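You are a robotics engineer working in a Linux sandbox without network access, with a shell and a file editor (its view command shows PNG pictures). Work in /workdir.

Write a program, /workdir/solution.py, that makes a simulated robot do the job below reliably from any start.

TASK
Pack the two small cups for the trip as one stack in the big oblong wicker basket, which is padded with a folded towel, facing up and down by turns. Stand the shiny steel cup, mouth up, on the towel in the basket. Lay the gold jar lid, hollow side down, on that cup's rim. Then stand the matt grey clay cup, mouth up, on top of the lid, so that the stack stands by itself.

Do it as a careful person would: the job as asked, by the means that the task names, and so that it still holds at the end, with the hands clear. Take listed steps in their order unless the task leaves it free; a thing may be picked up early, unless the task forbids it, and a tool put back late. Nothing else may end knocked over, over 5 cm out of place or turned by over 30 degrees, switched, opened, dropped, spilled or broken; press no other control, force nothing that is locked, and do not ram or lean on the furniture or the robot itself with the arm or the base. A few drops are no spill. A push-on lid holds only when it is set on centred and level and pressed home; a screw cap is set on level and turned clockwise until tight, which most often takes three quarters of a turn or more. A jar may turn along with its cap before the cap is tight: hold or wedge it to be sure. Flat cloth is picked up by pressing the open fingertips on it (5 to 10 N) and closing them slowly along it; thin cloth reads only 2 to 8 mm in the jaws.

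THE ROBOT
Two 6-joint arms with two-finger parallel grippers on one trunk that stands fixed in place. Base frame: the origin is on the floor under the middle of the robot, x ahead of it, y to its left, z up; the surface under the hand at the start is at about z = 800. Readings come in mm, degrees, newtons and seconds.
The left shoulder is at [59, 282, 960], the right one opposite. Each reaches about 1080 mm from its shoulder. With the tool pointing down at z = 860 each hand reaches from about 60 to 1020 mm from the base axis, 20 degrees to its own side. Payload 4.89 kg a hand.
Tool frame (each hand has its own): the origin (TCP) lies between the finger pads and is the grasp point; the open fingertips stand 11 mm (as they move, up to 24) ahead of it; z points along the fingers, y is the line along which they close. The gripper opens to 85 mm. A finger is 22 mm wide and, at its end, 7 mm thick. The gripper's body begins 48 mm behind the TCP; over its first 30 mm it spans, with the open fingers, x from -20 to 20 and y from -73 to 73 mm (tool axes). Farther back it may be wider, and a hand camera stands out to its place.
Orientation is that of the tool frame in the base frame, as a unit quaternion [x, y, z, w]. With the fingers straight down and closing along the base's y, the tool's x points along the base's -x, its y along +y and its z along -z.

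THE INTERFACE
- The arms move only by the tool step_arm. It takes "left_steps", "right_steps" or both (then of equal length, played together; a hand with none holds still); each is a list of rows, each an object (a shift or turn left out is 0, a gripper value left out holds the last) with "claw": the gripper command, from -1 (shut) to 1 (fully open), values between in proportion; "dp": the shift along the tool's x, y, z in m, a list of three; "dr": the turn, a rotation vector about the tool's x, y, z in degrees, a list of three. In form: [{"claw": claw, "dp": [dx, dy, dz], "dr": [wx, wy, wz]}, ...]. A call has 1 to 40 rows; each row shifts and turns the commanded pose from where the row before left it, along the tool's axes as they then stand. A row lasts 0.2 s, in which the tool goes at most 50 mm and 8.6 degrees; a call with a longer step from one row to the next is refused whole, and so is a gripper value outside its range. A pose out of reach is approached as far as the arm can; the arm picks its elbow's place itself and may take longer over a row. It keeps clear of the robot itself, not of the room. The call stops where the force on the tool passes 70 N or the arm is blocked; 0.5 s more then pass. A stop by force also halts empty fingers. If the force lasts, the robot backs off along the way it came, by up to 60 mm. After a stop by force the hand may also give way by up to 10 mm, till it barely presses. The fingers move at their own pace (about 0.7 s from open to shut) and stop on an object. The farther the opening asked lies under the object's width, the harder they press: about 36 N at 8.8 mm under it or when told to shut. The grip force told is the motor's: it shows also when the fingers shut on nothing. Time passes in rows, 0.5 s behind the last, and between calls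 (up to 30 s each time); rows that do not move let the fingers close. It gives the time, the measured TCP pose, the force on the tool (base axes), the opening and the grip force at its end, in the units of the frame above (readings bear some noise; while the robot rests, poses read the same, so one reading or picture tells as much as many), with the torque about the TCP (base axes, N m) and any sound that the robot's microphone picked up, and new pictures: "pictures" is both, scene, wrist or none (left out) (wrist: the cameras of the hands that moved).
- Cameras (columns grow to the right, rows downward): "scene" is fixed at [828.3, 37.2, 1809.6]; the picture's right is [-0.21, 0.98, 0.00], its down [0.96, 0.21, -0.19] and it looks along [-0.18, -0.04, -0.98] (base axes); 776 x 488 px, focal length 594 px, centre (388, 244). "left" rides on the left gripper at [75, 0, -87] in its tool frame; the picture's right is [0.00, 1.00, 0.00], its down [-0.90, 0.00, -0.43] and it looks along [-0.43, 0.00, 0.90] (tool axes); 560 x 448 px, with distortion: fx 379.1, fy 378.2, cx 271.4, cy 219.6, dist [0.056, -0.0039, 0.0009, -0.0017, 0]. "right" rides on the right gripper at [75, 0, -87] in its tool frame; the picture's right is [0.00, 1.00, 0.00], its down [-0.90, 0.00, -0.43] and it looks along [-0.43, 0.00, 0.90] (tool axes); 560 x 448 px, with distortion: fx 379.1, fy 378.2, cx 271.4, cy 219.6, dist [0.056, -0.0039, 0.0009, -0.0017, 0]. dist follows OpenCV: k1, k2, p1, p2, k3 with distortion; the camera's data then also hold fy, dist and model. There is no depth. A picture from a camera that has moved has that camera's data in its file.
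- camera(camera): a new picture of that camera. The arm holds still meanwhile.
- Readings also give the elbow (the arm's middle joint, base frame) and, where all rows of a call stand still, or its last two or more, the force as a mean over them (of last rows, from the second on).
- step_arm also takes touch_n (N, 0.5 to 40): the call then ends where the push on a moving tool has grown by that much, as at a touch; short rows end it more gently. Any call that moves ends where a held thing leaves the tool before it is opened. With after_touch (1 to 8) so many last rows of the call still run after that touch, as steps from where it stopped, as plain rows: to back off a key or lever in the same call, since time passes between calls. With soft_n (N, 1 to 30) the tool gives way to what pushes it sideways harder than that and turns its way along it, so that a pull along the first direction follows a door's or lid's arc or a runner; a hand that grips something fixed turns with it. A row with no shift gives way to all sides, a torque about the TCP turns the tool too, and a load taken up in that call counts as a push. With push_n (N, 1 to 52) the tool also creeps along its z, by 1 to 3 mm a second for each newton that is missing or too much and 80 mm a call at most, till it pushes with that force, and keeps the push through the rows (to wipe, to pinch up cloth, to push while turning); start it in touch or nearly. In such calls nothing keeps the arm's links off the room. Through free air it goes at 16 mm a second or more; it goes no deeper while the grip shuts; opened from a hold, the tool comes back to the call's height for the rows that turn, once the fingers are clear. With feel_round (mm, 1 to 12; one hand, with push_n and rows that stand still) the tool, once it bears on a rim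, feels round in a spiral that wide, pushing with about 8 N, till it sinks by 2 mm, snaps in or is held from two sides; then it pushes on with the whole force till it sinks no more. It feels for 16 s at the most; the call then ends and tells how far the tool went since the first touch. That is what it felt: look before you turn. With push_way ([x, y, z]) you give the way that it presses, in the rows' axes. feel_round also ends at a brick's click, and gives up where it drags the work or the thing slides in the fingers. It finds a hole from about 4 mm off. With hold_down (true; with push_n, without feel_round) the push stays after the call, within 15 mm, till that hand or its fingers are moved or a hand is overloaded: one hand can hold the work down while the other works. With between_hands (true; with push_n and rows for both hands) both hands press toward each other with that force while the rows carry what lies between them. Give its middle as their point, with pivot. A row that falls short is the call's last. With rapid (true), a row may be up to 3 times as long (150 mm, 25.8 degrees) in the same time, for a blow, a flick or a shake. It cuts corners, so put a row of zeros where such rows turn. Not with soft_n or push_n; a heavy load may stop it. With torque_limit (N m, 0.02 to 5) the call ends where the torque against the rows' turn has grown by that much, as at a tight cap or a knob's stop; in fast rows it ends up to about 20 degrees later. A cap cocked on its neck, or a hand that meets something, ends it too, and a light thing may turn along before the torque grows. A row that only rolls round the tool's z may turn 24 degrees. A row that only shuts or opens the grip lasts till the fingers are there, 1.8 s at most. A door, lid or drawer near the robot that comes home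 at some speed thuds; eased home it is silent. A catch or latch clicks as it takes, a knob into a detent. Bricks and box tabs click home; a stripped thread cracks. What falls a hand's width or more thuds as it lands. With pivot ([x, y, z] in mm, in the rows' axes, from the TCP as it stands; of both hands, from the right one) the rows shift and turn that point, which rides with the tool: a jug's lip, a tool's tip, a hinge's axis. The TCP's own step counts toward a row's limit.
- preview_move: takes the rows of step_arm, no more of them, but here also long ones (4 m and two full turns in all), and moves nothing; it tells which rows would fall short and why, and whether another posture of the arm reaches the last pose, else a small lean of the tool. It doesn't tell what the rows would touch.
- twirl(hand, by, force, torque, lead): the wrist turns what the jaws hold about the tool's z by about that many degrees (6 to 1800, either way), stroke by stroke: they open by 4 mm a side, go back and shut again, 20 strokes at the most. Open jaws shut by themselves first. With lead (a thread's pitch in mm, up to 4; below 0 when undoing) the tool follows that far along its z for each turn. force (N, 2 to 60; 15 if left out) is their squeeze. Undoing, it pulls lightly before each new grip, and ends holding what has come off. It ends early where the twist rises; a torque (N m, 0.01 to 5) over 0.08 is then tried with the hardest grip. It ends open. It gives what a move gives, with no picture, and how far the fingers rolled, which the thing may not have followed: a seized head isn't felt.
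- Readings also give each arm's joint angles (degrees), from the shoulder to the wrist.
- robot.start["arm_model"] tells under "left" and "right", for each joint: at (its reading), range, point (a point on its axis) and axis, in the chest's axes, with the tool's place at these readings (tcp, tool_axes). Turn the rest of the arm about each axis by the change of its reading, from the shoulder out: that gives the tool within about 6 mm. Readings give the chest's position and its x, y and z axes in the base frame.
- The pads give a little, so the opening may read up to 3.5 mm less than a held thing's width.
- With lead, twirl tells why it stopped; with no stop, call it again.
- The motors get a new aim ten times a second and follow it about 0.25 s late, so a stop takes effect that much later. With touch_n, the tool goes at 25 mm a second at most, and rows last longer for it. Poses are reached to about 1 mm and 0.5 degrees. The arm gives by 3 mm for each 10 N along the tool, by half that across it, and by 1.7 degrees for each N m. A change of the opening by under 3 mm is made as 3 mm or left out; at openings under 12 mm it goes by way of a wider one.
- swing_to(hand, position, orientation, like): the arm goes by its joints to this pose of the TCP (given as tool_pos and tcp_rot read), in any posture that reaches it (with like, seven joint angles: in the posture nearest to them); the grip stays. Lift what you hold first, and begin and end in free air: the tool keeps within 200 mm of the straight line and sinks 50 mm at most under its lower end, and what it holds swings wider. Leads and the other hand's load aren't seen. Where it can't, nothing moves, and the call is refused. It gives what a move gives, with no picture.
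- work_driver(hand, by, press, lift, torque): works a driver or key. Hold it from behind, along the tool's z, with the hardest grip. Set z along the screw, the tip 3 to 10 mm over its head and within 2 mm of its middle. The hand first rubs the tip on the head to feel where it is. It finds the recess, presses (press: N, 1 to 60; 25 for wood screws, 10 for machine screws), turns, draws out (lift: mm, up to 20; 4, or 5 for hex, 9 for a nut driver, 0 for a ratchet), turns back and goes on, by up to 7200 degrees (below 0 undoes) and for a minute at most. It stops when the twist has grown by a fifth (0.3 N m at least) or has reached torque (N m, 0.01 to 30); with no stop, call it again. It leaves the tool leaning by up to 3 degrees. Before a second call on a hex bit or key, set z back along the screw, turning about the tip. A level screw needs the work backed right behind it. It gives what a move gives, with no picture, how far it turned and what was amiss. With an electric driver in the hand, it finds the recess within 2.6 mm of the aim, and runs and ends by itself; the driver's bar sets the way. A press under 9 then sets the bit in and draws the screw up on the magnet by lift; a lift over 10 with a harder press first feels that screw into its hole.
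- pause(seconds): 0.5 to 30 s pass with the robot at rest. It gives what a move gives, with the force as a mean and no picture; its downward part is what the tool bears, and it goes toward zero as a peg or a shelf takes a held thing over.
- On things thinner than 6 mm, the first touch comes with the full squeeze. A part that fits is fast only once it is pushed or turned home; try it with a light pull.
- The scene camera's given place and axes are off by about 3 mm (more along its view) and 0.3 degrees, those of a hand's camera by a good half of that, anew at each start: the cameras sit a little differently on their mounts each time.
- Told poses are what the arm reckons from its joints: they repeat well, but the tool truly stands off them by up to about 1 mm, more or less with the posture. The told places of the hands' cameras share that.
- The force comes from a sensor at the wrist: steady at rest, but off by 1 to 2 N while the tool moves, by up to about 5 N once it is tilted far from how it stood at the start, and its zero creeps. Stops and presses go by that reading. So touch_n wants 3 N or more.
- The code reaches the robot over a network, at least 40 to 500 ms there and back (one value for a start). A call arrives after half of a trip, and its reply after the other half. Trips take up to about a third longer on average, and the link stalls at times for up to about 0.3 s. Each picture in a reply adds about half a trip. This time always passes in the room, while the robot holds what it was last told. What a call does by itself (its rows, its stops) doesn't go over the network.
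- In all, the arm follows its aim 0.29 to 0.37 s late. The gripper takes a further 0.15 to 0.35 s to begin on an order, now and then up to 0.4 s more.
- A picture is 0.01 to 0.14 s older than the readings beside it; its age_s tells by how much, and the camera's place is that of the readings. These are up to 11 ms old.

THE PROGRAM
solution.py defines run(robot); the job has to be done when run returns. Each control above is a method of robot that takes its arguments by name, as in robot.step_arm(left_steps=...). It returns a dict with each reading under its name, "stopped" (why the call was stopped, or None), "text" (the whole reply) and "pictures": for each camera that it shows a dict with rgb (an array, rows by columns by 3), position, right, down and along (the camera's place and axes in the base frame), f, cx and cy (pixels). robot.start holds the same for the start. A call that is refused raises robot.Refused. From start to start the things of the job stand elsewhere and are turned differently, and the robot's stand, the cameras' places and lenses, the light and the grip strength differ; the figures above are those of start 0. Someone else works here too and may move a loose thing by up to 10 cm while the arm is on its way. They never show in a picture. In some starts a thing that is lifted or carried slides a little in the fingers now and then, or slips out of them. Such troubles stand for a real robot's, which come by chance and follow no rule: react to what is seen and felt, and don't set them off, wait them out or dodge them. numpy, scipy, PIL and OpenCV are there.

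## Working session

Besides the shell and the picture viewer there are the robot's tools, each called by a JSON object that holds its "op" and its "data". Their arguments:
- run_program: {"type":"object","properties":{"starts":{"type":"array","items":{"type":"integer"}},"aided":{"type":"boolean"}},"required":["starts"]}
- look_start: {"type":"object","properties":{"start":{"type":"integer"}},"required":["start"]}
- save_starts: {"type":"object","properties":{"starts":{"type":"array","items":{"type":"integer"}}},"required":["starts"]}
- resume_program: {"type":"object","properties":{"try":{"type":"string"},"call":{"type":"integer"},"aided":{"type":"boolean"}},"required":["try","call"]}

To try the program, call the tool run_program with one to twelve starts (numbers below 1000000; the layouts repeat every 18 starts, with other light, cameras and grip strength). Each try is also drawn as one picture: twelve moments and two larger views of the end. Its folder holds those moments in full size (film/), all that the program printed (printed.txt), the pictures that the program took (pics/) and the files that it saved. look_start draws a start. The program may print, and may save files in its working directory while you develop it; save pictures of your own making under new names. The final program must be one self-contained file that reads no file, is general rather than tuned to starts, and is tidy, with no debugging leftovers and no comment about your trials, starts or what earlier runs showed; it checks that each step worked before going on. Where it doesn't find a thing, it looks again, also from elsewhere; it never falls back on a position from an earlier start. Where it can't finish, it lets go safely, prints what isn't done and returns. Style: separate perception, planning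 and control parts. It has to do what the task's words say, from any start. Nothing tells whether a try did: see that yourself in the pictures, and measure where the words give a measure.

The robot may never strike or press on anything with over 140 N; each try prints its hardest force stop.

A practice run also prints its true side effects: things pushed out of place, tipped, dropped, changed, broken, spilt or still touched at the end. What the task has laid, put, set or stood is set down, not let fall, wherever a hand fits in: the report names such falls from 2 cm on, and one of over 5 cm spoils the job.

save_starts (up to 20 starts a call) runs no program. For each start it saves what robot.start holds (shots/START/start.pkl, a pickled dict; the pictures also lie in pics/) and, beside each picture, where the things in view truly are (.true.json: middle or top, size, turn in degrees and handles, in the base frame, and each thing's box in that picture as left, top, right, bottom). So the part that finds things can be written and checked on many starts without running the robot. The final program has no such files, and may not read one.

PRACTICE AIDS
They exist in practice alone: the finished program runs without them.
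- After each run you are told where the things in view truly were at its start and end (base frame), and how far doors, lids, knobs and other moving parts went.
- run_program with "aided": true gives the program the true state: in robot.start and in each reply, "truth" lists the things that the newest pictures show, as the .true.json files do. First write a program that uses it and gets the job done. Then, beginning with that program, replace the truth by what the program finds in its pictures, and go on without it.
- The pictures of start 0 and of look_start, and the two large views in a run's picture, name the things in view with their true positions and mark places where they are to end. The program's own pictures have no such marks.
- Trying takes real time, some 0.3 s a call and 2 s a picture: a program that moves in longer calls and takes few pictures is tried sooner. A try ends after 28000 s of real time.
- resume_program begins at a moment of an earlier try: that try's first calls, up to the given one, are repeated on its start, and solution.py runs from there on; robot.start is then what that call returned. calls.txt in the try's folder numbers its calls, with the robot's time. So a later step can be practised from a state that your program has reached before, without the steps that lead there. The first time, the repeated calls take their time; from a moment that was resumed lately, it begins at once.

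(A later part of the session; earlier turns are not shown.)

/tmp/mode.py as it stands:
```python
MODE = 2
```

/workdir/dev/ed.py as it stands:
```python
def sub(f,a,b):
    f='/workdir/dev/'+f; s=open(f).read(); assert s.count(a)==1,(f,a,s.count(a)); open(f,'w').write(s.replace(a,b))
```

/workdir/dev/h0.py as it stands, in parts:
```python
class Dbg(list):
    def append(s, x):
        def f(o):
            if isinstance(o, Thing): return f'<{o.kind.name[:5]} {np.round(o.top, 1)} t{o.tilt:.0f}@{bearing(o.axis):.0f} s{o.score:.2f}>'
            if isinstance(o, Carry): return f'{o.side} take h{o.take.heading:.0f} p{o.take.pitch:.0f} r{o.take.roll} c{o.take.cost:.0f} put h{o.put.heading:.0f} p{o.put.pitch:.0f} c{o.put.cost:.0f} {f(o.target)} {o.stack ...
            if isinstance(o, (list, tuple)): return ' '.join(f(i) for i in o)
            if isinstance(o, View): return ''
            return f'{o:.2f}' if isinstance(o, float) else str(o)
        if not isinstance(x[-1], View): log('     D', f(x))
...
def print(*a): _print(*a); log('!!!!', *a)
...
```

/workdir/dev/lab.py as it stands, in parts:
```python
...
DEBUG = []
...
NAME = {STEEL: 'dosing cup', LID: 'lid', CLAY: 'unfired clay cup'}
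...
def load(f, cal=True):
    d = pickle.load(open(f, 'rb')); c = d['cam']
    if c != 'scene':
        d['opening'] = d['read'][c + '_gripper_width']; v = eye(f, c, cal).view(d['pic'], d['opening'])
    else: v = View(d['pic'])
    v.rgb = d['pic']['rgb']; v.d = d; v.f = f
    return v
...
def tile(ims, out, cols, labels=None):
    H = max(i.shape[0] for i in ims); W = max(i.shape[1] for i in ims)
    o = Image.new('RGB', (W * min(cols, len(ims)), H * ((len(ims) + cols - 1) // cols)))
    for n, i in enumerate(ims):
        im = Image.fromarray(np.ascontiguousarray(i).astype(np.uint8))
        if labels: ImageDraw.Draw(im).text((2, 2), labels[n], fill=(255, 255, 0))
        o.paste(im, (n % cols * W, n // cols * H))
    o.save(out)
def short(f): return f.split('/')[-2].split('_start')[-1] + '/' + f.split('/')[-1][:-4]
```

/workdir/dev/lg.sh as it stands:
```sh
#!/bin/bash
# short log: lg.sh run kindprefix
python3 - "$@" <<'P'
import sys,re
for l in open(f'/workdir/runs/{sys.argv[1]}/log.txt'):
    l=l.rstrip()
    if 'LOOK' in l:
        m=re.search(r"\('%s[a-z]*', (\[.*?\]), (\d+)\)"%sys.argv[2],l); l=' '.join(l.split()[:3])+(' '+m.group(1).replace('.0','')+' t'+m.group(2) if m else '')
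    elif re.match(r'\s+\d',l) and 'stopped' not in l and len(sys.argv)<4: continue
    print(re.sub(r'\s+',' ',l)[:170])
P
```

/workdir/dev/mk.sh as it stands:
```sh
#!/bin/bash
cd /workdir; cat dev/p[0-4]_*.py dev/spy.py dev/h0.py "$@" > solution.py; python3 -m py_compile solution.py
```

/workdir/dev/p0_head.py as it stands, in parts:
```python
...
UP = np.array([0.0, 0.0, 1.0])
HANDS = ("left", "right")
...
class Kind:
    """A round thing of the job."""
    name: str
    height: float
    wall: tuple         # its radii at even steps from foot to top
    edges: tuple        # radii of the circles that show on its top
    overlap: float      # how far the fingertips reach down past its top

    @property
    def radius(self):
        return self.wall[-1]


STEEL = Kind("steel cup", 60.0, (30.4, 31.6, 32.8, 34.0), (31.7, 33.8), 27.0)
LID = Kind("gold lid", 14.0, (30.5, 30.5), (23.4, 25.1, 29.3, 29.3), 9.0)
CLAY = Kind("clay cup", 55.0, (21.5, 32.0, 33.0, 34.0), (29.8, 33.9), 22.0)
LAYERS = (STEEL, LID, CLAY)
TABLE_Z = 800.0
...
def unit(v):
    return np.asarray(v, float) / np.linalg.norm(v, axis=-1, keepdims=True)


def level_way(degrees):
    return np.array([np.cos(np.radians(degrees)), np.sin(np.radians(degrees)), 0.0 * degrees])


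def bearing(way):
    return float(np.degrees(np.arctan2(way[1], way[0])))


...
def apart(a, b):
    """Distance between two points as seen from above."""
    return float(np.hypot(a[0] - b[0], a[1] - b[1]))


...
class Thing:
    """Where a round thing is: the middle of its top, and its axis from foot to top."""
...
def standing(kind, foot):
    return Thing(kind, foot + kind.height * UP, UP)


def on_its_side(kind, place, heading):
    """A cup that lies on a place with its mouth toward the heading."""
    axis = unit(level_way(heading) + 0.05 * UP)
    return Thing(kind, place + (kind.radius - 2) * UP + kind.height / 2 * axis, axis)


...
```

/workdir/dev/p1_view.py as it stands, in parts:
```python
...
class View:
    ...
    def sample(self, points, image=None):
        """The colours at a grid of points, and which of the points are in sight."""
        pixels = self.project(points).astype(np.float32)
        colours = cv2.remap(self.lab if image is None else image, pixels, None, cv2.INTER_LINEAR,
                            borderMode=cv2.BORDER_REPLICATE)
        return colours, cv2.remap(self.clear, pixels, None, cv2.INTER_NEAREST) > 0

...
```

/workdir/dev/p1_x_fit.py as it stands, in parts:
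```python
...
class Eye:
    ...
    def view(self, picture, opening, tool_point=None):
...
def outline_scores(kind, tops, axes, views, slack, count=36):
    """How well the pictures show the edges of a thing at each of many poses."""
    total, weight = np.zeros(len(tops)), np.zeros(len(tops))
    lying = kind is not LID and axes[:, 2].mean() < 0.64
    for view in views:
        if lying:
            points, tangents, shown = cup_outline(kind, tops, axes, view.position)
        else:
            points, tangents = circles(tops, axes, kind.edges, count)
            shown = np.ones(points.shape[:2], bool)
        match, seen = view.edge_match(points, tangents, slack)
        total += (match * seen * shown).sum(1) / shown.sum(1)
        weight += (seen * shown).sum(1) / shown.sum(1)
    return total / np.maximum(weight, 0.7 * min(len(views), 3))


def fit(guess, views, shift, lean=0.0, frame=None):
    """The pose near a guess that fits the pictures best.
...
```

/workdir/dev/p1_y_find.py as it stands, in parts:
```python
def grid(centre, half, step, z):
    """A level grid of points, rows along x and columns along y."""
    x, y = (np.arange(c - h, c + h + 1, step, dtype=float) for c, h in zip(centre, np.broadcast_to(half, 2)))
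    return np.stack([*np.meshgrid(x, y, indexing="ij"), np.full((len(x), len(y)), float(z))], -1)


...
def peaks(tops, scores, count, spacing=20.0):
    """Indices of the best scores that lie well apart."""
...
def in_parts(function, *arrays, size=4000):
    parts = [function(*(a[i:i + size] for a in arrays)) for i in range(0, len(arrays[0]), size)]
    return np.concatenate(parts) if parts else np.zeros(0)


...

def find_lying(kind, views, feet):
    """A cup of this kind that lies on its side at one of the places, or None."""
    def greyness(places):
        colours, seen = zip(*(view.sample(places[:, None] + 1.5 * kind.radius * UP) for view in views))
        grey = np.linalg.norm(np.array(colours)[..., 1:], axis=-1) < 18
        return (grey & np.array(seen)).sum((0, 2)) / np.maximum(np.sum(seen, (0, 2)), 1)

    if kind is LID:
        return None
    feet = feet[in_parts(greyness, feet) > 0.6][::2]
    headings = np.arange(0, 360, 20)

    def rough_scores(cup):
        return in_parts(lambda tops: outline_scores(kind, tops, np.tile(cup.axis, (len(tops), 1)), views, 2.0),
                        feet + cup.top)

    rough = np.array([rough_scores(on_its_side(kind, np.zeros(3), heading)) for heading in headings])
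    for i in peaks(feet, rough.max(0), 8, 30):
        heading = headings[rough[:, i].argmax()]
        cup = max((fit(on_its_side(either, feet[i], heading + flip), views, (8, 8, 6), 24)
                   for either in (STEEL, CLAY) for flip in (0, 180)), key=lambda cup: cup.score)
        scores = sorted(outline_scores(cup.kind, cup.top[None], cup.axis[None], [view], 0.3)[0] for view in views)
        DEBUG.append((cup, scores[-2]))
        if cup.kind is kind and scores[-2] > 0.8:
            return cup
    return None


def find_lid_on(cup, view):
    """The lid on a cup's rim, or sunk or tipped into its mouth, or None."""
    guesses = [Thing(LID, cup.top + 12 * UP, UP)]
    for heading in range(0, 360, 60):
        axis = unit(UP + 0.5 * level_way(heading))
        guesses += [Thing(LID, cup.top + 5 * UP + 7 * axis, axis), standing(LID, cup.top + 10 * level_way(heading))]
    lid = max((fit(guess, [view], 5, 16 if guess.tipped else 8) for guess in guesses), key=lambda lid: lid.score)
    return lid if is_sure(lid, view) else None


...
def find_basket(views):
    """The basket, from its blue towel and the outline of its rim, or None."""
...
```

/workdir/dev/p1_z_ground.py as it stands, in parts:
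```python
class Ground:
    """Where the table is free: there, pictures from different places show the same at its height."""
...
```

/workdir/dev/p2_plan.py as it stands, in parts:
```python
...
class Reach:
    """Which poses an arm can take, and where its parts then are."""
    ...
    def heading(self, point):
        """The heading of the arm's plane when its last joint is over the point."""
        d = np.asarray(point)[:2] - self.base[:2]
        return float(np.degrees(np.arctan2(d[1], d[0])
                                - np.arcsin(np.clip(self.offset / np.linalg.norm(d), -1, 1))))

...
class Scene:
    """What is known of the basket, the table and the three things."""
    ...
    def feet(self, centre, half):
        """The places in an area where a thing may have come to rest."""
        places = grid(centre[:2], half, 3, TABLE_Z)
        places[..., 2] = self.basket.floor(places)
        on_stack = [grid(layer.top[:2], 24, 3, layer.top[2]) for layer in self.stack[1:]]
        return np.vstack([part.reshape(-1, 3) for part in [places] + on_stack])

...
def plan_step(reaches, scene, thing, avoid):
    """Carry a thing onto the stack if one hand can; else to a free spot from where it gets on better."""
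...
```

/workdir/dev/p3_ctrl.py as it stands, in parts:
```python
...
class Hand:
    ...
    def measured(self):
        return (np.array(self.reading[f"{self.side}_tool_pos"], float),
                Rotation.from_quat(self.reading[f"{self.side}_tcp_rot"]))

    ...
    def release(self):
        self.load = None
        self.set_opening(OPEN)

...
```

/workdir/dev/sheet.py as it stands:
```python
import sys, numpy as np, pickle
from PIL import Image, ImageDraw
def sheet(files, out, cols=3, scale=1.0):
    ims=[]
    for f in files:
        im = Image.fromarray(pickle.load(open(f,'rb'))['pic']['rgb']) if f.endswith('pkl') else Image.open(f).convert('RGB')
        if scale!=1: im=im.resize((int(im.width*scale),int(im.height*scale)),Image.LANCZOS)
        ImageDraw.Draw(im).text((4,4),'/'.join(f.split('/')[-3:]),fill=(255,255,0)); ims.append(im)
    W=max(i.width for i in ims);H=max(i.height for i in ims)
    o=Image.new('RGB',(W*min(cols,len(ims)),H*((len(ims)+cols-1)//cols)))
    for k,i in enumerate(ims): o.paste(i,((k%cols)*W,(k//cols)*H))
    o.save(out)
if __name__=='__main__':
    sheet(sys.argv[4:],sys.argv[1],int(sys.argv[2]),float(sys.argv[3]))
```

{"op": "run_program", "data": {"starts": [4,9,10,15], "aided": true}}

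```text
start 4: the program ran to its end; ended at 91 s after 43 calls; force stops 0; side effects: raw cup tipped; picture: runs/019_start4/film.png
truly, at the start (base frame, mm): dosing cup middle [900.0, -100.0, 830.0], turned 0.0 degrees; folded tea towel middle [850.0, 180.0, 816.0], turned 0.0 degrees; lid middle [800.0, -80.0, 807.0], turned 0.0 degrees; unfired clay cup middle [900.0, -200.0, 828.0], turned 0.0 degrees; banding wheel head middle [607.0, 220.0, 885.0], turned to -0.0 degrees (shut 0.0, open 360.0); slip brush middle [503.0, 80.0, 804.0], turned 0.0 degrees; banding wheel middle [600.0, 220.0, 830.0], turned 90.0 degrees; white slip tin middle [700.0, 0.0, 809.0], turned 0.0 degrees; card reader middle [670.0, -233.0, 827.0], turned 90.0 degrees; stapler arm middle [520.0, -369.0, 841.0], turned to -0.0 degrees (shut 0.0, open 9.0); plain terracotta pot middle [550.0, 380.0, 846.0], turned 0.0 degrees; card reader five key middle [711.0, -233.0, 831.0], slid to -0.0 (shut 0.0, open 2.0); sheet of wrapping paper middle [590.0, -100.0, 800.0], its own corners [[713.0, -196.0, 800.0], [706.0, 4.0, 800.0], [467.0, -4.0, 801.0], [474.0, -204.0, 800.0]], 100% lying open; tape dispenser middle [620.0, -370.0, 836.0], turned 95.0 degrees; stapler middle [520.0, -370.0, 816.0], turned 90.0 degrees; card reader cancel key middle [743.0, -249.0, 825.0], slid to -0.0 (shut 0.0, open 2.0)
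truly, at the end (base frame, mm): dosing cup middle [900.0, -100.0, 830.0], turned 0.0 degrees; folded tea towel middle [850.0, 180.0, 816.0], turned 0.0 degrees; lid middle [800.0, -80.0, 807.0], turned 0.0 degrees; unfired clay cup middle [1002.0, -88.0, 831.0], turned 82.0 degrees; white slip tin middle [700.0, 0.0, 809.0], turned 0.0 degrees; card reader enter key middle [743.0, -216.0, 825.0], slid to -0.0 (shut 0.0, open 2.0); card reader five key middle [711.0, -233.0, 831.0], slid to -0.0 (shut 0.0, open 2.0); card reader cancel key middle [743.0, -249.0, 825.0], slid to -0.0 (shut 0.0, open 2.0); calculator clear key middle [830.0, -274.0, 824.0], slid to -0.0 (shut 0.0, open 3.0); calculator times key middle [861.0, -274.0, 824.0], slid to -0.0 (shut 0.0, open 3.0); calculator minus key middle [892.0, -274.0, 824.0], slid to -0.0 (shut 0.0, open 3.0); spare jar lid middle [520.0, 520.0, 872.0], turned -90.0 degrees; calculator plus key middle [923.0, -274.0, 824.0], slid to -0.0 (shut 0.0, open 3.0); wicker basket middle [850.0, 180.0, 865.0], turned 90.0 degrees; calculator 9 key middle [830.0, -305.0, 824.0], slid to -0.0 (shut 0.0, open 3.0); plain terracotta pot middle [550.0, 380.0, 846.0], turned 0.0 degrees
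truly, parts that move: banding wheel head turns from 0 (shut) to 360 (open) degrees: -0 at the start, -0 to -0 on the way, -0 at the end; stapler arm turns from 0 (shut) to 9 (open) degrees: -0 at the start, -0 to -0 on the way, -0 at the end; card reader five key slides from 0 (shut) to 2 (open) mm: -0 at the start, -0 to -0 on the way, -0 at the end; card reader cancel key slides from 0 (shut) to 2 (open) mm: -0 at the start, -0 to -0 on the way, -0 at the end; card reader enter key slides from 0 (shut) to 2 (open) mm: -0 at the start, -0 to -0 on the way, -0 at the end; calculator 8 key slides from 0 (shut) to 3 (open) mm: -0 at the start, -0 to -0 on the way, -0 at the end; calculator 9 key slides from 0 (shut) to 3 (open) mm: -0 at the start, -0 to -0 on the way, -0 at the end; calculator 7 key slides from 0 (shut) to 3 (open) mm: -0 at the start, -0 to -0 on the way, -0 at the end
drop setback the clay cup slipped from the right hand
CRASH ValueError('min() iterable argument is empty') 1348

start 9: the program ran to its end; ended at 90 s after 43 calls; force stops 0; side effects: raw cup tipped; picture: runs/019_start9/film.png
truly, at the start (base frame, mm): dosing cup middle [950.0, -150.0, 830.0], turned 0.0 degrees; folded tea towel middle [900.0, 130.0, 816.0], turned 0.0 degrees; lid middle [850.0, -130.0, 807.0], turned 0.0 degrees; unfired clay cup middle [950.0, -250.0, 828.0], turned 0.0 degrees; banding wheel head middle [657.0, 170.0, 885.0], turned to -0.0 degrees (shut 0.0, open 360.0); card reader middle [720.0, -283.0, 827.0], turned 90.0 degrees; card reader five key middle [761.0, -283.0, 831.0], slid to -0.0 (shut 0.0, open 2.0); card reader cancel key middle [793.0, -299.0, 825.0], slid to -0.0 (shut 0.0, open 2.0); card reader enter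 key middle [793.0, -266.0, 825.0], slid to -0.0 (shut 0.0, open 2.0); tape dispenser middle [670.0, -420.0, 836.0], turned 95.0 degrees; stapler arm middle [570.0, -419.0, 841.0], turned to -0.0 degrees (shut 0.0, open 9.0); stapler middle [570.0, -420.0, 816.0], turned 90.0 degrees; slip brush middle [553.0, 30.0, 804.0], turned 0.0 degrees; banding wheel middle [650.0, 170.0, 830.0], turned 90.0 degrees; calculator clear key middle [880.0, -323.0, 824.0], slid to -0.0 (shut 0.0, open 3.0); calculator 9 key middle [880.0, -354.0, 824.0], slid to -0.0 (shut 0.0, open 3.0)
truly, at the end (base frame, mm): dosing cup middle [950.0, -150.0, 830.0], turned 0.0 degrees; folded tea towel middle [900.0, 130.0, 816.0], turned 0.0 degrees; lid middle [850.0, -130.0, 807.0], turned 0.0 degrees; unfired clay cup middle [1038.0, -206.0, 831.0], turned -127.0 degrees; white slip tin middle [750.0, -50.0, 809.0], turned 0.0 degrees; card reader enter key middle [793.0, -266.0, 825.0], slid to -0.0 (shut 0.0, open 2.0); card reader five key middle [761.0, -283.0, 831.0], slid to -0.0 (shut 0.0, open 2.0); card reader cancel key middle [793.0, -299.0, 825.0], slid to -0.0 (shut 0.0, open 2.0); calculator clear key middle [880.0, -324.0, 824.0], slid to -0.0 (shut 0.0, open 3.0); calculator times key middle [911.0, -324.0, 824.0], slid to -0.0 (shut 0.0, open 3.0); calculator minus key middle [942.0, -324.0, 824.0], slid to -0.0 (shut 0.0, open 3.0); wicker basket middle [900.0, 130.0, 865.0], turned 90.0 degrees; calculator plus key middle [973.0, -324.0, 824.0], slid to -0.0 (shut 0.0, open 3.0); card reader middle [720.0, -283.0, 827.0], turned 90.0 degrees; calculator 9 key middle [880.0, -355.0, 824.0], slid to -0.0 (shut 0.0, open 3.0); calculator 6 key middle [911.0, -355.0, 824.0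], slid to -0.0 (shut 0.0, open 3.0)
truly, parts that move: banding wheel head turns from 0 (shut) to 360 (open) degrees: -0 at the start, -0 to -0 on the way, -0 at the end; card reader five key slides from 0 (shut) to 2 (open) mm: -0 at the start, -0 to -0 on the way, -0 at the end; card reader cancel key slides from 0 (shut) to 2 (open) mm: -0 at the start, -0 to -0 on the way, -0 at the end; card reader enter key slides from 0 (shut) to 2 (open) mm: -0 at the start, -0 to -0 on the way, -0 at the end; stapler arm turns from 0 (shut) to 9 (open) degrees: -0 at the start, -0 to -0 on the way, -0 at the end; calculator clear key slides from 0 (shut) to 3 (open) mm: -0 at the start, -0 to -0 on the way, -0 at the end; calculator 9 key slides from 0 (shut) to 3 (open) mm: -0 at the start, -0 to -0 on the way, -0 at the end; calculator 8 key slides from 0 (shut) to 3 (open) mm: -0 at the start, -0 to -0 on the way, -0 at the end
drop setback the clay cup slipped from the right hand
CRASH ValueError('min() iterable argument is empty') 1348

start 10: the program ran to its end; ended at 285 s after 123 calls; force stops 0; side effects: raw cup tipped; picture: runs/019_start10/film.png
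truly, at the start (base frame, mm): dosing cup middle [900.0, -150.0, 830.0], turned 0.0 degrees; folded tea towel middle [850.0, 130.0, 816.0], turned 0.0 degrees; lid middle [800.0, -130.0, 807.0], turned 0.0 degrees; unfired clay cup middle [900.0, -250.0, 828.0], turned 0.0 degrees; banding wheel head middle [607.0, 170.0, 885.0], turned to -0.0 degrees (shut 0.0, open 360.0); banding wheel middle [600.0, 170.0, 830.0], turned 90.0 degrees; stapler arm middle [520.0, -419.0, 841.0], turned to -0.0 degrees (shut 0.0, open 9.0); tape dispenser middle [620.0, -420.0, 836.0], turned 95.0 degrees; card reader middle [670.0, -283.0, 827.0], turned 90.0 degrees; card reader five key middle [711.0, -283.0, 831.0], slid to -0.0 (shut 0.0, open 2.0); slip brush middle [503.0, 30.0, 804.0], turned 0.0 degrees; card reader cancel key middle [743.0, -299.0, 825.0], slid to -0.0 (shut 0.0, open 2.0); card reader enter key middle [743.0, -266.0, 825.0], slid to -0.0 (shut 0.0, open 2.0); stapler middle [520.0, -420.0, 816.0], turned 90.0 degrees; plain terracotta pot middle [550.0, 330.0, 846.0], turned 0.0 degrees; calculator 9 key middle [830.0, -354.0, 824.0], slid to -0.0 (shut 0.0, open 3.0)
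truly, at the end (base frame, mm): dosing cup middle [840.0, 137.0, 855.0], turned 55.0 degrees; folded tea towel middle [850.0, 130.0, 816.0], turned 0.0 degrees; lid middle [839.0, 146.0, 892.0], turned -35.0 degrees; unfired clay cup middle [992.0, -187.0, 831.0], turned 88.0 degrees; spare jar lid middle [520.0, 470.0, 872.0], turned -90.0 degrees; stapler arm middle [520.0, -419.0, 841.0], turned to -0.0 degrees (shut 0.0, open 9.0); plain terracotta pot middle [550.0, 330.0, 846.0], turned 0.0 degrees; spare jar middle [520.0, 470.0, 837.0], turned -90.0 degrees; stapler middle [520.0, -420.0, 816.0], turned 90.0 degrees; tape dispenser middle [620.0, -420.0, 836.0], turned 95.0 degrees; seed bead jar middle [540.0, 570.0, 837.0], turned -90.0 degrees; banding wheel head middle [607.0, 170.0, 885.0], turned to -0.0 degrees (shut 0.0, open 360.0); card reader middle [670.0, -283.0, 827.0], turned 90.0 degrees; cone of red wool middle [740.0, 370.0, 865.0], turned 0.0 degrees; yarn core middle [720.0, 490.0, 842.0], turned 0.0 degrees; card reader five key middle [711.0, -283.0, 831.0], slid to -0.0 (shut 0.0, open 2.0)
truly, parts that move: banding wheel head turns from 0 (shut) to 360 (open) degrees: -0 at the start, -0 to -0 on the way, -0 at the end; stapler arm turns from 0 (shut) to 9 (open) degrees: -0 at the start, -0 to -0 on the way, -0 at the end; card reader five key slides from 0 (shut) to 2 (open) mm: -0 at the start, -0 to -0 on the way, -0 at the end; card reader cancel key slides from 0 (shut) to 2 (open) mm: -0 at the start, -0 to -0 on the way, -0 at the end; card reader enter key slides from 0 (shut) to 2 (open) mm: -0 at the start, -0 to -0 on the way, -0 at the end; calculator 9 key slides from 0 (shut) to 3 (open) mm: -0 at the start, -0 to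 -0 on the way, -0 at the end; calculator clear key slides from 0 (shut) to 3 (open) mm: -0 at the start, -0 to -0 on the way, -0 at the end; calculator times key slides from 0 (shut) to 3 (open) mm: -0 at the start, -0 to -0 on the way, -0 at the end
drop setback the clay cup is no longer where it was seen
the clay cup is not to be found; not in place: clay cup

start 15: the program ran to its end; ended at 329 s after 189 calls; force stops 0; side effects: none; picture: runs/019_start15/film.png
truly, at the start (base frame, mm): dosing cup middle [850.0, -50.0, 830.0], turned 0.0 degrees; folded tea towel middle [800.0, 230.0, 816.0], turned 0.0 degrees; lid middle [750.0, -30.0, 807.0], turned 0.0 degrees; unfired clay cup middle [850.0, -150.0, 828.0], turned 0.0 degrees; banding wheel head middle [557.0, 270.0, 885.0], turned to -0.0 degrees (shut 0.0, open 360.0); card reader middle [620.0, -183.0, 827.0], turned 90.0 degrees; card reader five key middle [661.0, -183.0, 831.0], slid to -0.0 (shut 0.0, open 2.0); stapler arm middle [470.0, -319.0, 841.0], turned to -0.0 degrees (shut 0.0, open 9.0); tape dispenser middle [570.0, -320.0, 836.0], turned 95.0 degrees; card reader cancel key middle [693.0, -199.0, 825.0], slid to -0.0 (shut 0.0, open 2.0); card reader enter key middle [693.0, -166.0, 825.0], slid to -0.0 (shut 0.0, open 2.0); banding wheel middle [550.0, 270.0, 830.0], turned 90.0 degrees; stapler middle [470.0, -320.0, 816.0], turned 90.0 degrees; sheet of wrapping paper middle [540.0, -50.0, 800.0], its own corners [[663.0, -146.0, 800.0], [656.0, 54.0, 800.0], [417.0, 46.0, 801.0], [424.0, -154.0, 800.0]], 100% lying open; slip brush middle [453.0, 130.0, 804.0], turned 0.0 degrees; wicker basket middle [800.0, 230.0, 865.0], turned 90.0 degrees
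truly, at the end (base frame, mm): dosing cup middle [797.0, 237.0, 855.0], turned 22.0 degrees; folded tea towel middle [800.0, 230.0, 816.0], turned 0.0 degrees; lid middle [796.0, 247.0, 892.0], turned -50.0 degrees; unfired clay cup middle [796.0, 248.0, 926.0], turned 162.0 degrees; banding wheel head middle [557.0, 270.0, 885.0], turned to -0.0 degrees (shut 0.0, open 360.0); plain terracotta pot middle [500.0, 430.0, 846.0], turned 0.0 degrees; stapler arm middle [470.0, -319.0, 841.0], turned to -0.0 degrees (shut 0.0, open 9.0); spare jar lid middle [470.0, 570.0, 872.0], turned -90.0 degrees; tape dispenser middle [570.0, -320.0, 836.0], turned 95.0 degrees; stapler middle [470.0, -320.0, 816.0], turned 90.0 degrees; spare jar middle [470.0, 570.0, 837.0], turned -90.0 degrees; banding wheel middle [550.0, 270.0, 830.0], turned 90.0 degrees; cone of red wool middle [690.0, 470.0, 865.0], turned 0.0 degrees; seed bead jar lid middle [490.0, 670.0, 872.0], turned -90.0 degrees; yarn core middle [670.0, 590.0, 842.0], turned 0.0 degrees; card reader middle [620.0, -183.0, 827.0], turned 90.0 degrees
truly, parts that move: banding wheel head turns from 0 (shut) to 360 (open) degrees: -0 at the start, -0 to -0 on the way, -0 at the end; card reader five key slides from 0 (shut) to 2 (open) mm: -0 at the start, -0 to -0 on the way, -0 at the end; stapler arm turns from 0 (shut) to 9 (open) degrees: -0 at the start, -0 to -0 on the way, -0 at the end; card reader cancel key slides from 0 (shut) to 2 (open) mm: -0 at the start, -0 to -0 on the way, -0 at the end; card reader enter key slides from 0 (shut) to 2 (open) mm: -0 at the start, -0 to -0 on the way, -0 at the end; calculator 4 key slides from 0 (shut) to 3 (open) mm: -0 at the start, -0 to -0 on the way, -0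 at the end; calculator 7 key slides from 0 (shut) to 3 (open) mm: -0 at the start, -0 to -0 on the way, -0 at the end; calculator 5 key slides from 0 (shut) to 3 (open) mm: -0 at the start, -0 to -0 on the way, -0 at the end
Setback: the clay cup slipped from the right hand
done
```

```bash
cd /workdir && for s in 4 9 15; do echo == $s; dev/lg.sh 019_start$s unf all | grep -B4 -m1 "slipped" | grep -v LOOK; done; echo == 10; dev/lg.sh 019_start10 unf | awk '/DROP/{f=1} f' | grep -A22 -m1 seek; python3 dev/sheet.py /tmp/a.png 4 0.6 $(ls runs/019_start10/*seek.pkl | tail -4) $(ls runs/019_start4/*seek.pkl | tail -4) $(ls runs/019_start9/*seek.pkl | tail -4)
```

```text
== 4
 52.0 r 1 [899.1, -199.3, 849.6] 67.6 20.1 [0.3, 0.4, 0.5]
 53.0 r 1 [899.0, -199.3, 849.6] 67.6 19.4 [-0.1, 0.3, 0.4]
 54.3 r 2 [899.0, -199.2, 861.1] 67.6 19.4 [0.4, 0.7, -0.8]
 55.9 r 3 [898.8, -200.1, 932.0] 58.4 0.4 [0.5, 0.4, 0.2] stopped in row 3 (right hand): the held thing left the tool;
!!!! drop setback the clay cup slipped from the right hand
== 9
 53.0 r 1 [949.8, -249.9, 849.6] 65.4 17.0 [0.2, 1.0, -0.4]
 54.0 r 1 [949.8, -249.9, 849.5] 65.4 17.0 [0.2, 1.0, -0.3]
 55.2 r 2 [949.0, -249.9, 860.8] 65.4 17.2 [0.2, 0.2, -1.8]
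 56.9 r 3 [949.4, -250.1, 931.7] 60.4 0.0 [-0.4, 0.0, -0.6] stopped in row 3 (right hand): the held thing left the tool;
!!!! drop setback the clay cup slipped from the right hand
== 15
 216.7 r 1 [580.7, -50.8, 837.2] 66.4 19.9 [-2.5, -0.8, -1.8]
 217.5 r 1 [580.9, -51.0, 837.1] 66.4 19.9 [-2.4, -0.7, -1.6]
 218.6 r 2 [580.9, -51.0, 848.7] 66.4 19.9 [-3.6, -1.0, -2.7]
 219.9 r 7 [580.6, -50.8, 947.8] 59.6 0.0 [-3.2, -0.9, -1.3] stopped in row 5 (right hand): the held thing left the tool;
!!!! Setback: the clay cup slipped from the right hand
== 10
LOOK 29 seek [992, -187, 831] t68
LOOK 30 seek [992, -187, 831] t68
LOOK 31 seek [992, -187, 831] t68
LOOK 32 seek [992, -187, 831] t68
 D <steel [ 755.9 -337.9 830.4] t87@180 s0.69> 0.35
 D <steel [ 841.9 -295.8 828.9] t103@91 s0.62> 0.71
 D <clay [1005.3 -200.7 839.4] t77@-54 s0.47> 0.48
 D <steel [ 901.8 -299.3 827.5] t98@91 s0.53> 0.49
 D <clay [ 755.7 -363.3 827.6] t87@180 s0.54> 0.25
 D <steel [ 844.8 -411.8 827.5] t92@-86 s0.65> 0.47
 D <steel [ 911.4 -329.9 829.8] t110@-8 s0.48> 0.65
 D <steel [ 875.9 -409.6 829.5] t91@-86 s0.56> 0.47
LOOK 33 look-over-table [992, -187, 831] t68
LOOK 34 look-over-table [992, -187, 831] t68
LOOK 35 look-over-table [992, -187, 831] t68
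LOOK 36 look-over-table [992, -187, 831] t68
LOOK 37 look-over-table [992, -187, 831] t68
LOOK 38 look-over-table [992, -187, 831] t68
LOOK 39 look-over-table [992, -187, 831] t68
LOOK 40 look-over-table [992, -187, 831] t68
 D <steel [918.8 418.4 831.1] t73@0 s0.84> 0.67
 D <clay [ 587.4 -288.3 839.1] t99@179 s0.76> 0.78
 D <clay [1010.9 -167.5 832.3] t75@46 s0.73> 0.65
```

View /tmp/a.png

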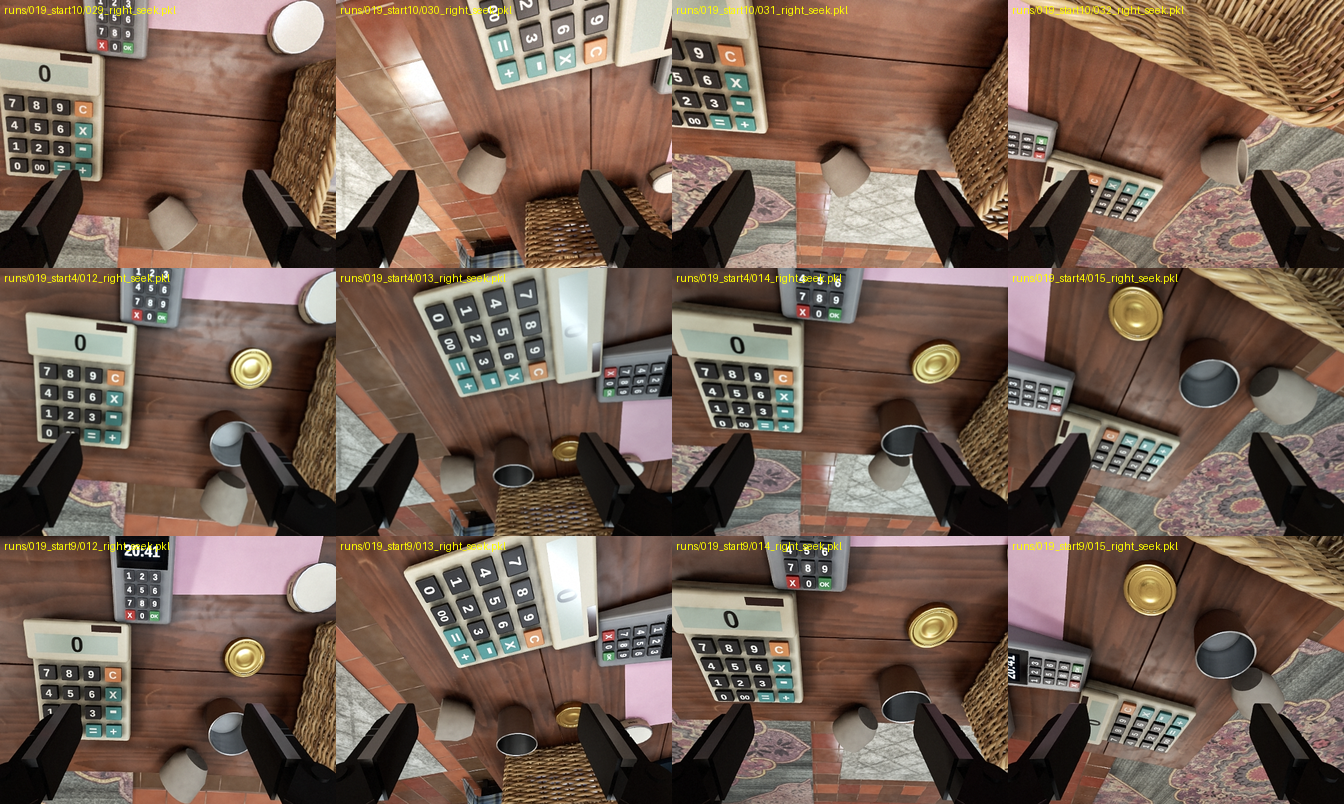

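```bash
cd /workdir && cat > dev/lysets.py <<'E'
def lysets():
    out=[]
    for run in sorted(glob.glob('/workdir/runs/0[1-9][0-9]_start*')):
        fs=sorted(glob.glob(run+'/0*.pkl')); i=0
        while i+3<len(fs):
            tags=[f.split('_')[-1][:-4] for f in fs[i:i+4]]
            if len(set(tags))==1 and tags[0] in ('seek','lystee','lyclay'):
                tr=pickle.load(open(fs[i+3],'rb'))['truth']
                for k in (STEEL,CLAY):
                    if tr[NAME[k]]['tilt']>50 and (tags[0]=='seek' or tags[0][2:]==k.name[:4]): out.append((fs[i:i+4],k,np.array(tr[NAME[k]]['centre']),tr[NAME[k]]['tilt']))
                i+=4 if tags[0]=='seek' else 5
            else: i+=1
    return out
E
cat > /tmp/ft.py <<'E'
exec(open('/workdir/dev/lab.py').read()); exec(open('/workdir/dev/lysets.py').read())
for fs,k,c,t in lysets():
    vs=[load(f) for f in fs]; G=grid(c[:2],200,4,TABLE_Z+31); P=np.vstack([c[None],G.reshape(-1,3)]).reshape(-1,1,3)
    ch=[];tx=[];se=[]
    for v in vs:
        gy,gx=np.gradient(v.lab,axis=(0,1)); T=cv2.GaussianBlur(np.sqrt((gx*gx+gy*gy).sum(-1)),(0,0),6)
        col,s=v.sample(P+10*UP); ch.append(np.hypot(col[...,1],col[...,2])[:,0]); tx.append(v.sample(P+10*UP,T)[0][:,0]); se.append(s[:,0])
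    ch,tx,se=map(np.array,(ch,tx,se)); n=se.sum(0)
    g=((ch<18)&se).sum(0)/np.maximum(n,1); sm=((ch<18)&(tx<2.2)&se).sum(0)
    print(short(fs[0])[:6],k.name[:4],t,'chroma',np.round(ch[:,0]),'tex',np.round(tx[:,0],1),se[:,0]*1,'pass',(g>0.6).sum(),((g>0.6)&(n>=2)).sum(),((g>0.6)&(sm>=2)).sum())
E
python3 /tmp/ft.py
```

```text
1/020_ clay 87 chroma [4. 4. 4. 4.] tex [0.5 0.6 0.6 0.9] [1 1 1 1] pass 6545 5588 3345
5/015_ stee 87 chroma [1. 1. 1. 4.] tex [1.8 2.  2.  3.1] [1 1 1 1] pass 4618 3638 2402
5/023_ clay 87 chroma [ 9. 11. 10.  9.] tex [0.6 0.6 0.6 4. ] [1 1 1 1] pass 5752 5295 3189
9/012_ stee 87 chroma [2. 3. 4. 1.] tex [2.7 2.5 3.2 1.2] [1 1 1 1] pass 6522 5345 3548
9/020_ clay 87 chroma [6. 8. 7. 8.] tex [0.5 0.7 0.7 3.5] [1 1 1 1] pass 5869 5429 2980
3/026_ clay 67 chroma [12. 13. 12.  9.] tex [0.4 0.5 0.5 0.4] [1 1 1 1] pass 5234 4432 2615
10/029 clay 68 chroma [12. 14. 13. 14.] tex [0.7 0.8 0.7 1. ] [1 1 1 1] pass 3474 2696 364
15/026 clay 87 chroma [10. 11. 10.  9.] tex [0.5 0.6 1.  0.7] [1 1 1 1] pass 4247 3245 792
15/040 clay 87 chroma [10. 12. 10. 10.] tex [0.5 0.6 2.2 0.7] [1 1 1 1] pass 5426 5191 3163
4/012_ clay 87 chroma [6. 8. 6. 6.] tex [0.4 0.9 0.7 0.4] [1 1 1 1] pass 6754 4205 1927
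9/012_ clay 87 chroma [6. 7. 6. 5.] tex [0.5 0.7 0.6 1. ] [1 1 1 1] pass 6576 4882 1459
```

```bash
cd /workdir && python3 - <<'E'
exec(open('/workdir/dev/ed.py').read())
sub('p0_head.py','''def on_its_side(kind, place, heading):
    """A cup that lies on a place with its mouth toward the heading."""
    axis = unit(level_way(heading) + 0.05 * UP)
    return Thing(kind, place + (kind.radius - 2) * UP + kind.height / 2 * axis, axis)
''','''def on_its_side(kind, place, heading, tilt=87.0):
    """A cup that lies on a place with its mouth toward the heading."""
    axis = np.sin(np.radians(tilt)) * level_way(heading) + np.cos(np.radians(tilt)) * UP
    return Thing(kind, place + (kind.radius - 2.5) * UP + kind.height / 2 * axis, axis)
''')
E
cat > /tmp/ft.py <<'E'
exec(open('/workdir/dev/lab.py').read()); exec(open('/workdir/dev/lysets.py').read())
from multiprocessing import Pool
def go(j):
    fs,k,c,t=j
    vs=[load(f) for f in fs]; feet=grid(c[:2]+[31,17],200,5,TABLE_Z).reshape(-1,3); P=feet[:,None]+41*UP
    ch=[];tx=[];se=[]
    for v in vs:
        gy,gx=np.gradient(v.lab,axis=(0,1)); T=cv2.GaussianBlur(np.sqrt((gx*gx+gy*gy).sum(-1)),(0,0),8)
        col,s=v.sample(P); ch.append(np.hypot(col[...,1],col[...,2])[:,0]); tx.append(v.sample(P,T)[0][:,0]); se.append(s[:,0])
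    ch,tx,se=map(np.array,(ch,tx,se)); n=se.sum(0); g=((ch<19)&se).sum(0)/np.maximum(n,1); ok=(g>0.6)&(n>=2)
    tex=((tx*se).sum(0)/np.maximum(n,1))[ok]; feet=feet[ok]
    cups=[on_its_side(k,np.zeros(3),h,tl) for h in range(0,360,20) for tl in ((87,) if k is STEEL else (87,68))]
    out=f'{short(fs[0])[:6]} {k.name[:4]} {t} '
    for slack in (2.0,3.0):
        R=np.array([[outline_scores(k,feet+cup.top,np.tile(cup.axis,(len(feet),1)),[v],slack) for v in vs] for cup in cups])
        S=np.sort(R,1)
        for name,r in (('mean',R.mean(1).max(0)),('top3',S[:,1:].mean(1).max(0)),('2nd',S[:,-2].max(0)),('top3-tex',S[:,1:].mean(1).max(0)-0.03*tex)):
            pk=peaks(feet,r,30,30); rank=[n for n,i in enumerate(pk) if apart(feet[i],c)<12]
            out+=f'| {name} {rank[0] if rank else "-"} {(r[pk[rank[0]]]-max(r[i] for i in pk if apart(feet[i],c)>12)) if rank else 0:+.2f} '
        out+='  ||'
    return out
with Pool(2) as p:
    for l in p.imap(go,lysets()): print(l,flush=True)
E
OMP_NUM_THREADS=1 python3 /tmp/ft.py
```

```text
1/020_ clay 87 | mean 0 +0.22 | top3 0 +0.21 | 2nd 0 +0.12 | top3-tex 0 +0.25   ||| mean 0 +0.16 | top3 0 +0.13 | 2nd 0 +0.06 | top3-tex 0 +0.18   ||
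5/015_ stee 87 | mean 0 +0.34 | top3 0 +0.30 | 2nd 0 +0.27 | top3-tex 0 +0.27   ||| mean 0 +0.29 | top3 0 +0.26 | 2nd 0 +0.20 | top3-tex 0 +0.23   ||
5/023_ clay 87 | mean 0 +0.08 | top3 0 +0.09 | 2nd 0 +0.12 | top3-tex 0 +0.13   ||| mean 0 +0.06 | top3 0 +0.06 | 2nd 0 +0.11 | top3-tex 0 +0.10   ||
9/012_ stee 87 | mean 0 +0.23 | top3 0 +0.21 | 2nd 0 +0.14 | top3-tex 0 +0.19   ||| mean 0 +0.20 | top3 0 +0.21 | 2nd 0 +0.18 | top3-tex 0 +0.19   ||
9/020_ clay 87 | mean 0 +0.18 | top3 0 +0.17 | 2nd 0 +0.13 | top3-tex 0 +0.20   ||| mean 0 +0.13 | top3 0 +0.12 | 2nd 0 +0.11 | top3-tex 0 +0.14   ||
3/026_ clay 67 | mean 0 +0.15 | top3 0 +0.08 | 2nd 1 -0.01 | top3-tex 0 +0.13   ||| mean 0 +0.12 | top3 0 +0.06 | 2nd 1 -0.02 | top3-tex 0 +0.11   ||
10/029 clay 68 | mean 0 +0.07 | top3 0 +0.01 | 2nd 0 +0.01 | top3-tex 0 +0.15   ||| mean 0 +0.05 | top3 1 -0.00 | 2nd 2 -0.04 | top3-tex 0 +0.12   ||
15/026 clay 87 | mean 0 +0.08 | top3 0 +0.03 | 2nd 0 +0.01 | top3-tex 0 +0.03   ||| mean 0 +0.08 | top3 0 +0.03 | 2nd 1 -0.00 | top3-tex 0 +0.02   ||
15/040 clay 87 | mean 0 +0.46 | top3 0 +0.43 | 2nd 0 +0.34 | top3-tex 0 +0.47   ||| mean 0 +0.33 | top3 0 +0.31 | 2nd 0 +0.27 | top3-tex 0 +0.36   ||
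4/012_ clay 87 | mean 0 +0.08 | top3 0 +0.06 | 2nd 0 +0.05 | top3-tex 0 +0.09   ||| mean 0 +0.06 | top3 0 +0.07 | 2nd 0 +0.06 | top3-tex 0 +0.07   ||
9/012_ clay 87 | mean 0 +0.12 | top3 0 +0.06 | 2nd 0 +0.03 | top3-tex 0 +0.15   ||| mean 0 +0.06 | top3 0 +0.01 | 2nd 1 -0.02 | top3-tex 0 +0.12   ||
```

```bash
cd /workdir && python3 - <<'E'
exec(open('/workdir/dev/ed.py').read())
sub('p1_x_fit.py','0.7 * min(len(views), 3)','0.7 * min(len(views), 4)')
s=open('/workdir/dev/p1_y_find.py').read()
i=s.index('def find_lying'); j=s.index('def find_lid_on')
s=s[:i]+'''def find_lying(kind, views, feet):
    """A cup of this kind that lies on its side at one of the places, or None."""
    def looks_grey(places):
        colours, seen = map(np.array, zip(*(view.sample(places[:, None] + 41 * UP) for view in views)))
        grey = (seen & (np.linalg.norm(colours[..., 1:], axis=-1) < 20)).sum((0, 2))
        return 1.0 * (grey >= np.maximum(2, 0.6 * seen.sum((0, 2))))

    def rough_scores(cup):
        return in_parts(lambda tops: outline_scores(kind, tops, np.tile(cup.axis, (len(tops), 1)), views, 2.0),
                        feet + cup.top)

    feet = feet[in_parts(looks_grey, feet) > 0][::2]
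    rests = list(product(range(0, 360, 20), kind.rests))
    if not rests:
        return None
    rough = np.array([rough_scores(on_its_side(kind, np.zeros(3), *rest)) for rest in rests])
    for i in peaks(feet, rough.max(0), 6, 30):
        heading = rests[rough[:, i].argmax()][0]
        cup = max((fit(on_its_side(either, feet[i], heading + flip, tilt), views, (8, 8, 6), 18)
                   for either in (STEEL, CLAY) for tilt in either.rests for flip in (0, 180)), key=lambda cup: cup.score)
        scores = sorted(outline_scores(cup.kind, cup.top[None], cup.axis[None], [view], 0.3)[0] for view in views)
        DEBUG.append((cup, scores[-2]))
        if cup.kind is kind and min(cup.score, scores[-2]) > 0.8:
            return cup
    return None


'''+s[j:]
open('/workdir/dev/p1_y_find.py','w').write(s)
sub('p0_head.py','''    overlap: float      # how far the fingertips reach down past its top
''','''    overlap: float      # how far the fingertips reach down past its top
    rests: tuple = ()   # tilts at which it can lie on its side
''')
sub('p0_head.py','(31.7, 33.8), 27.0)','(31.7, 33.8), 27.0, (87,))')
sub('p0_head.py','(29.8, 33.9), 22.0)','(29.8, 33.9), 22.0, (87, 68))')
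E
cat > /tmp/fl.py <<'E'
exec(open('/workdir/dev/lab.py').read()); exec(open('/workdir/dev/lysets.py').read())
from multiprocessing import Pool
start=pickle.load(open('/workdir/shots/0/start.pkl','rb')); reaches=[Reach(start,h) for h in HANDS]
def go(j):
    fs,k,c,t=j; k=[x for x in LAYERS if x==k][0]; vs=[load(f) for f in fs]
    sv=[load(f) for f in sorted(glob.glob(os.path.dirname(fs[0])+'/00[1-8]*look-over-table.pkl'))]
    sc=Scene(find_basket(sv),Ground(sv))
    if k is CLAY: sc.stack=[standing(STEEL,sc.basket.towel)]; sc.stack.append(standing(LID,sc.stack[0].top+[0,9,0]))
    DEBUG.clear(); t0=time.time(); r=find_lying(k,vs,sc.feet(c+[30,20,0],200)); dt=time.time()-t0
    p=r and plan_step(reaches,sc,r,[])
    return f"{short(fs[0])[:6]} {k.name[:5]} {c[:2]} t{t} {dt:.0f}s {r and (np.round(r.middle),round(bearing(r.axis)),round(r.tilt))} | "+' '.join(f'{x.kind.name[0]}{x.score:.2f}/{s:.2f}' for x,s in DEBUG)+' '+('-' if not p else f"{p.side[0]}{'L' if p.target.lying else 'U'} h{p.take.heading:.0f} p{p.take.pitch} r{p.take.roll}")
with Pool(2) as p:
    for l in p.imap(go,lysets()): print(l,flush=True)
E
OMP_NUM_THREADS=1 python3 /tmp/fl.py; dev/lg.sh 019_start15 unf | grep -A60 -m1 "seek" | grep "PLAN\|!!!\|seek\|put-down" | head -20
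```

```text
1/020_ clay  [ 620. -122.] t87 25s (array([ 621., -123.,  829.]), 155, 86) | c1.09/1.07 rU h-25 p35 r0
5/015_ steel [721. -89.] t87 10s (array([721., -90., 833.]), -59, 88) | s1.02/1.02 rU h121 p30 r0
5/023_ clay  [ 661. -132.] t87 22s (array([ 662., -133.,  831.]), 107, 88) | c1.17/1.25 rU h-73 p35 r0
9/012_ steel [672. -76.] t87 14s (array([673., -76., 832.]), -72, 87) | s1.34/1.40 rU h108 p30 r0
9/020_ clay  [ 700. -139.] t87 24s (array([ 701., -139.,  831.]), 138, 87) | c1.05/1.11 rU h-42 p35 r0
3/026_ clay  [644. -82.] t67 19s (array([643., -81., 829.]), -10, 67) | c1.50/1.55 rU h170 p25 r0
10/029 clay  [ 992. -187.] t68 11s (array([ 992., -187.,  832.]), 47, 68) | c1.18/1.14 rL h47 p10 r-16
15/026 clay  [901. -93.] t87 18s (array([901., -92., 830.]), 30, 87) | c1.46/1.45 rL h30 p5 r0
15/040 clay  [561. -54.] t87 23s (array([562., -53., 831.]), 179, 87) | c1.31/1.35 rU h-1 p35 r0
4/012_ clay  [1002.  -88.] t87 16s (array([1001.,  -87.,  829.]), -10, 87) | c1.09/1.13 rL h-10 p20 r16
9/012_ clay  [1038. -206.] t87 19s (array([1039., -207.,  830.]), -34, 87) | c1.30/1.23 rL h-34 p20 r16
LOOK 26 seek [901, -93, 831] t87
LOOK 27 seek [901, -93, 831] t87
LOOK 28 seek [901, -93, 831] t87
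LOOK 29 seek [901, -93, 831] t87
 D PLAN <clay [924. -77.6 831.7] t87@30 s1.48> right take h30 p5 r0 c20 put h180 p5 c18 <clay [562.5 -50. 833.4] t87@180 s1.00> False
LOOK 36 put-down [588, -52, 831] t87
 D PLAN <clay [561.7 -51.2 832.7] t87@179 s1.57> right take h-1 p35 r0 c37 put h-6 p-52 c60 <clay [560. -50. 855.] t0@0 s1.00> False
!!!! Setback: the clay cup slipped from the right hand
LOOK 40 seek [561, -54, 831] t87
LOOK 41 seek [561, -54, 831] t87
LOOK 42 seek [561, -54, 831] t87
LOOK 43 seek [561, -54, 831] t87
 D PLAN <clay [534.3 -52.3 832. ] t87@179 s1.36> right take h-1 p35 r0 c38 put h5 p-52 c59 <clay [530. -50. 855.] t0@0 s1.00> False
LOOK 50 put-down [529, -50, 828] t0
 D PLAN <clay [528.9 -50.7 855.4] t0@38 s2.01> left take h-33 p0 r0 c0 put h-3 p0 c0 <clay [795.9 247.9 953.6] t0@0 s1.00> True
```

```bash
cd /workdir && ls shots | tr '\n' ' '; for s in 4 9 10; do echo; echo == $s; sed -n '28,42p' runs/019_start$s/calls.txt | tr '\n' ';'; done; grep -n DROP -B3 runs/019_start10/log.txt | cut -c1-100; cat > dev/s_resume.py <<'E'
_Job = Job
def Job(spy):
    now = spy.start
    spy.start = pickle.load(open(f'/workdir/shots/{START}/start.pkl', 'rb'))
    job = _Job(spy)
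    for h in job.hands.values():
        h.reading = now; h.point, h.turn = h.measured(); h.release()
    return job
def prepare(spy, job):
    job.last_seen[CLAY] = np.array(LAST)
E
echo "START = 4; LAST = [900., -200, 900]" > /tmp/mode.py; dev/mk.sh dev/s_resume.py /tmp/mode.py
```

```text
0 1 10 11 12 13 14 15 16 17 2 3 4 5 6 7 8 9 
== 4
28 53.0 s step_arm;29 54.3 s step_arm;30 55.9 s step_arm;31 57.1 s step_arm;32 58.1 s step_arm;33 60.8 s pause;34 62.2 s step_arm;35 65.0 s step_arm;36 65.2 s camera;37 69.1 s step_arm;38 69.2 s camera;39 72.6 s step_arm;40 72.8 s camera;41 76.1 s step_arm;42 76.3 s camera;
== 9
28 54.0 s step_arm;29 55.2 s step_arm;30 56.9 s step_arm;31 58.5 s step_arm;32 59.5 s step_arm;33 62.1 s pause;34 63.5 s step_arm;35 65.7 s step_arm;36 65.9 s camera;37 69.7 s step_arm;38 69.9 s camera;39 73.2 s step_arm;40 73.3 s camera;41 76.6 s step_arm;42 76.8 s camera;
== 10
28 56.3 s camera;29 58.8 s step_arm;30 60.6 s step_arm;31 61.1 s camera;32 63.9 s step_arm;33 64.3 s camera;34 67.6 s step_arm;35 68.1 s camera;36 70.8 s step_arm;37 72.1 s step_arm;38 73.7 s step_arm;39 75.5 s step_arm;40 79.7 s step_arm;41 81.4 s step_arm;42 82.6 s step_arm;48-   79.7 r 16 [959.3, -214.6, 931.1] 66.4 35.8 [0.2, 0.8, 0.2]  
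49-   81.4 r 1 [959.3, -214.7, 930.9] 85.3 0.1 [0.3, 0.9, 1.1]  
50-   82.6 r 1 [959.3, -214.7, 930.9] 85.3 0.1 [0.2, 0.8, 1.1]  
51:DROP clay cup 48.745977659299065
```

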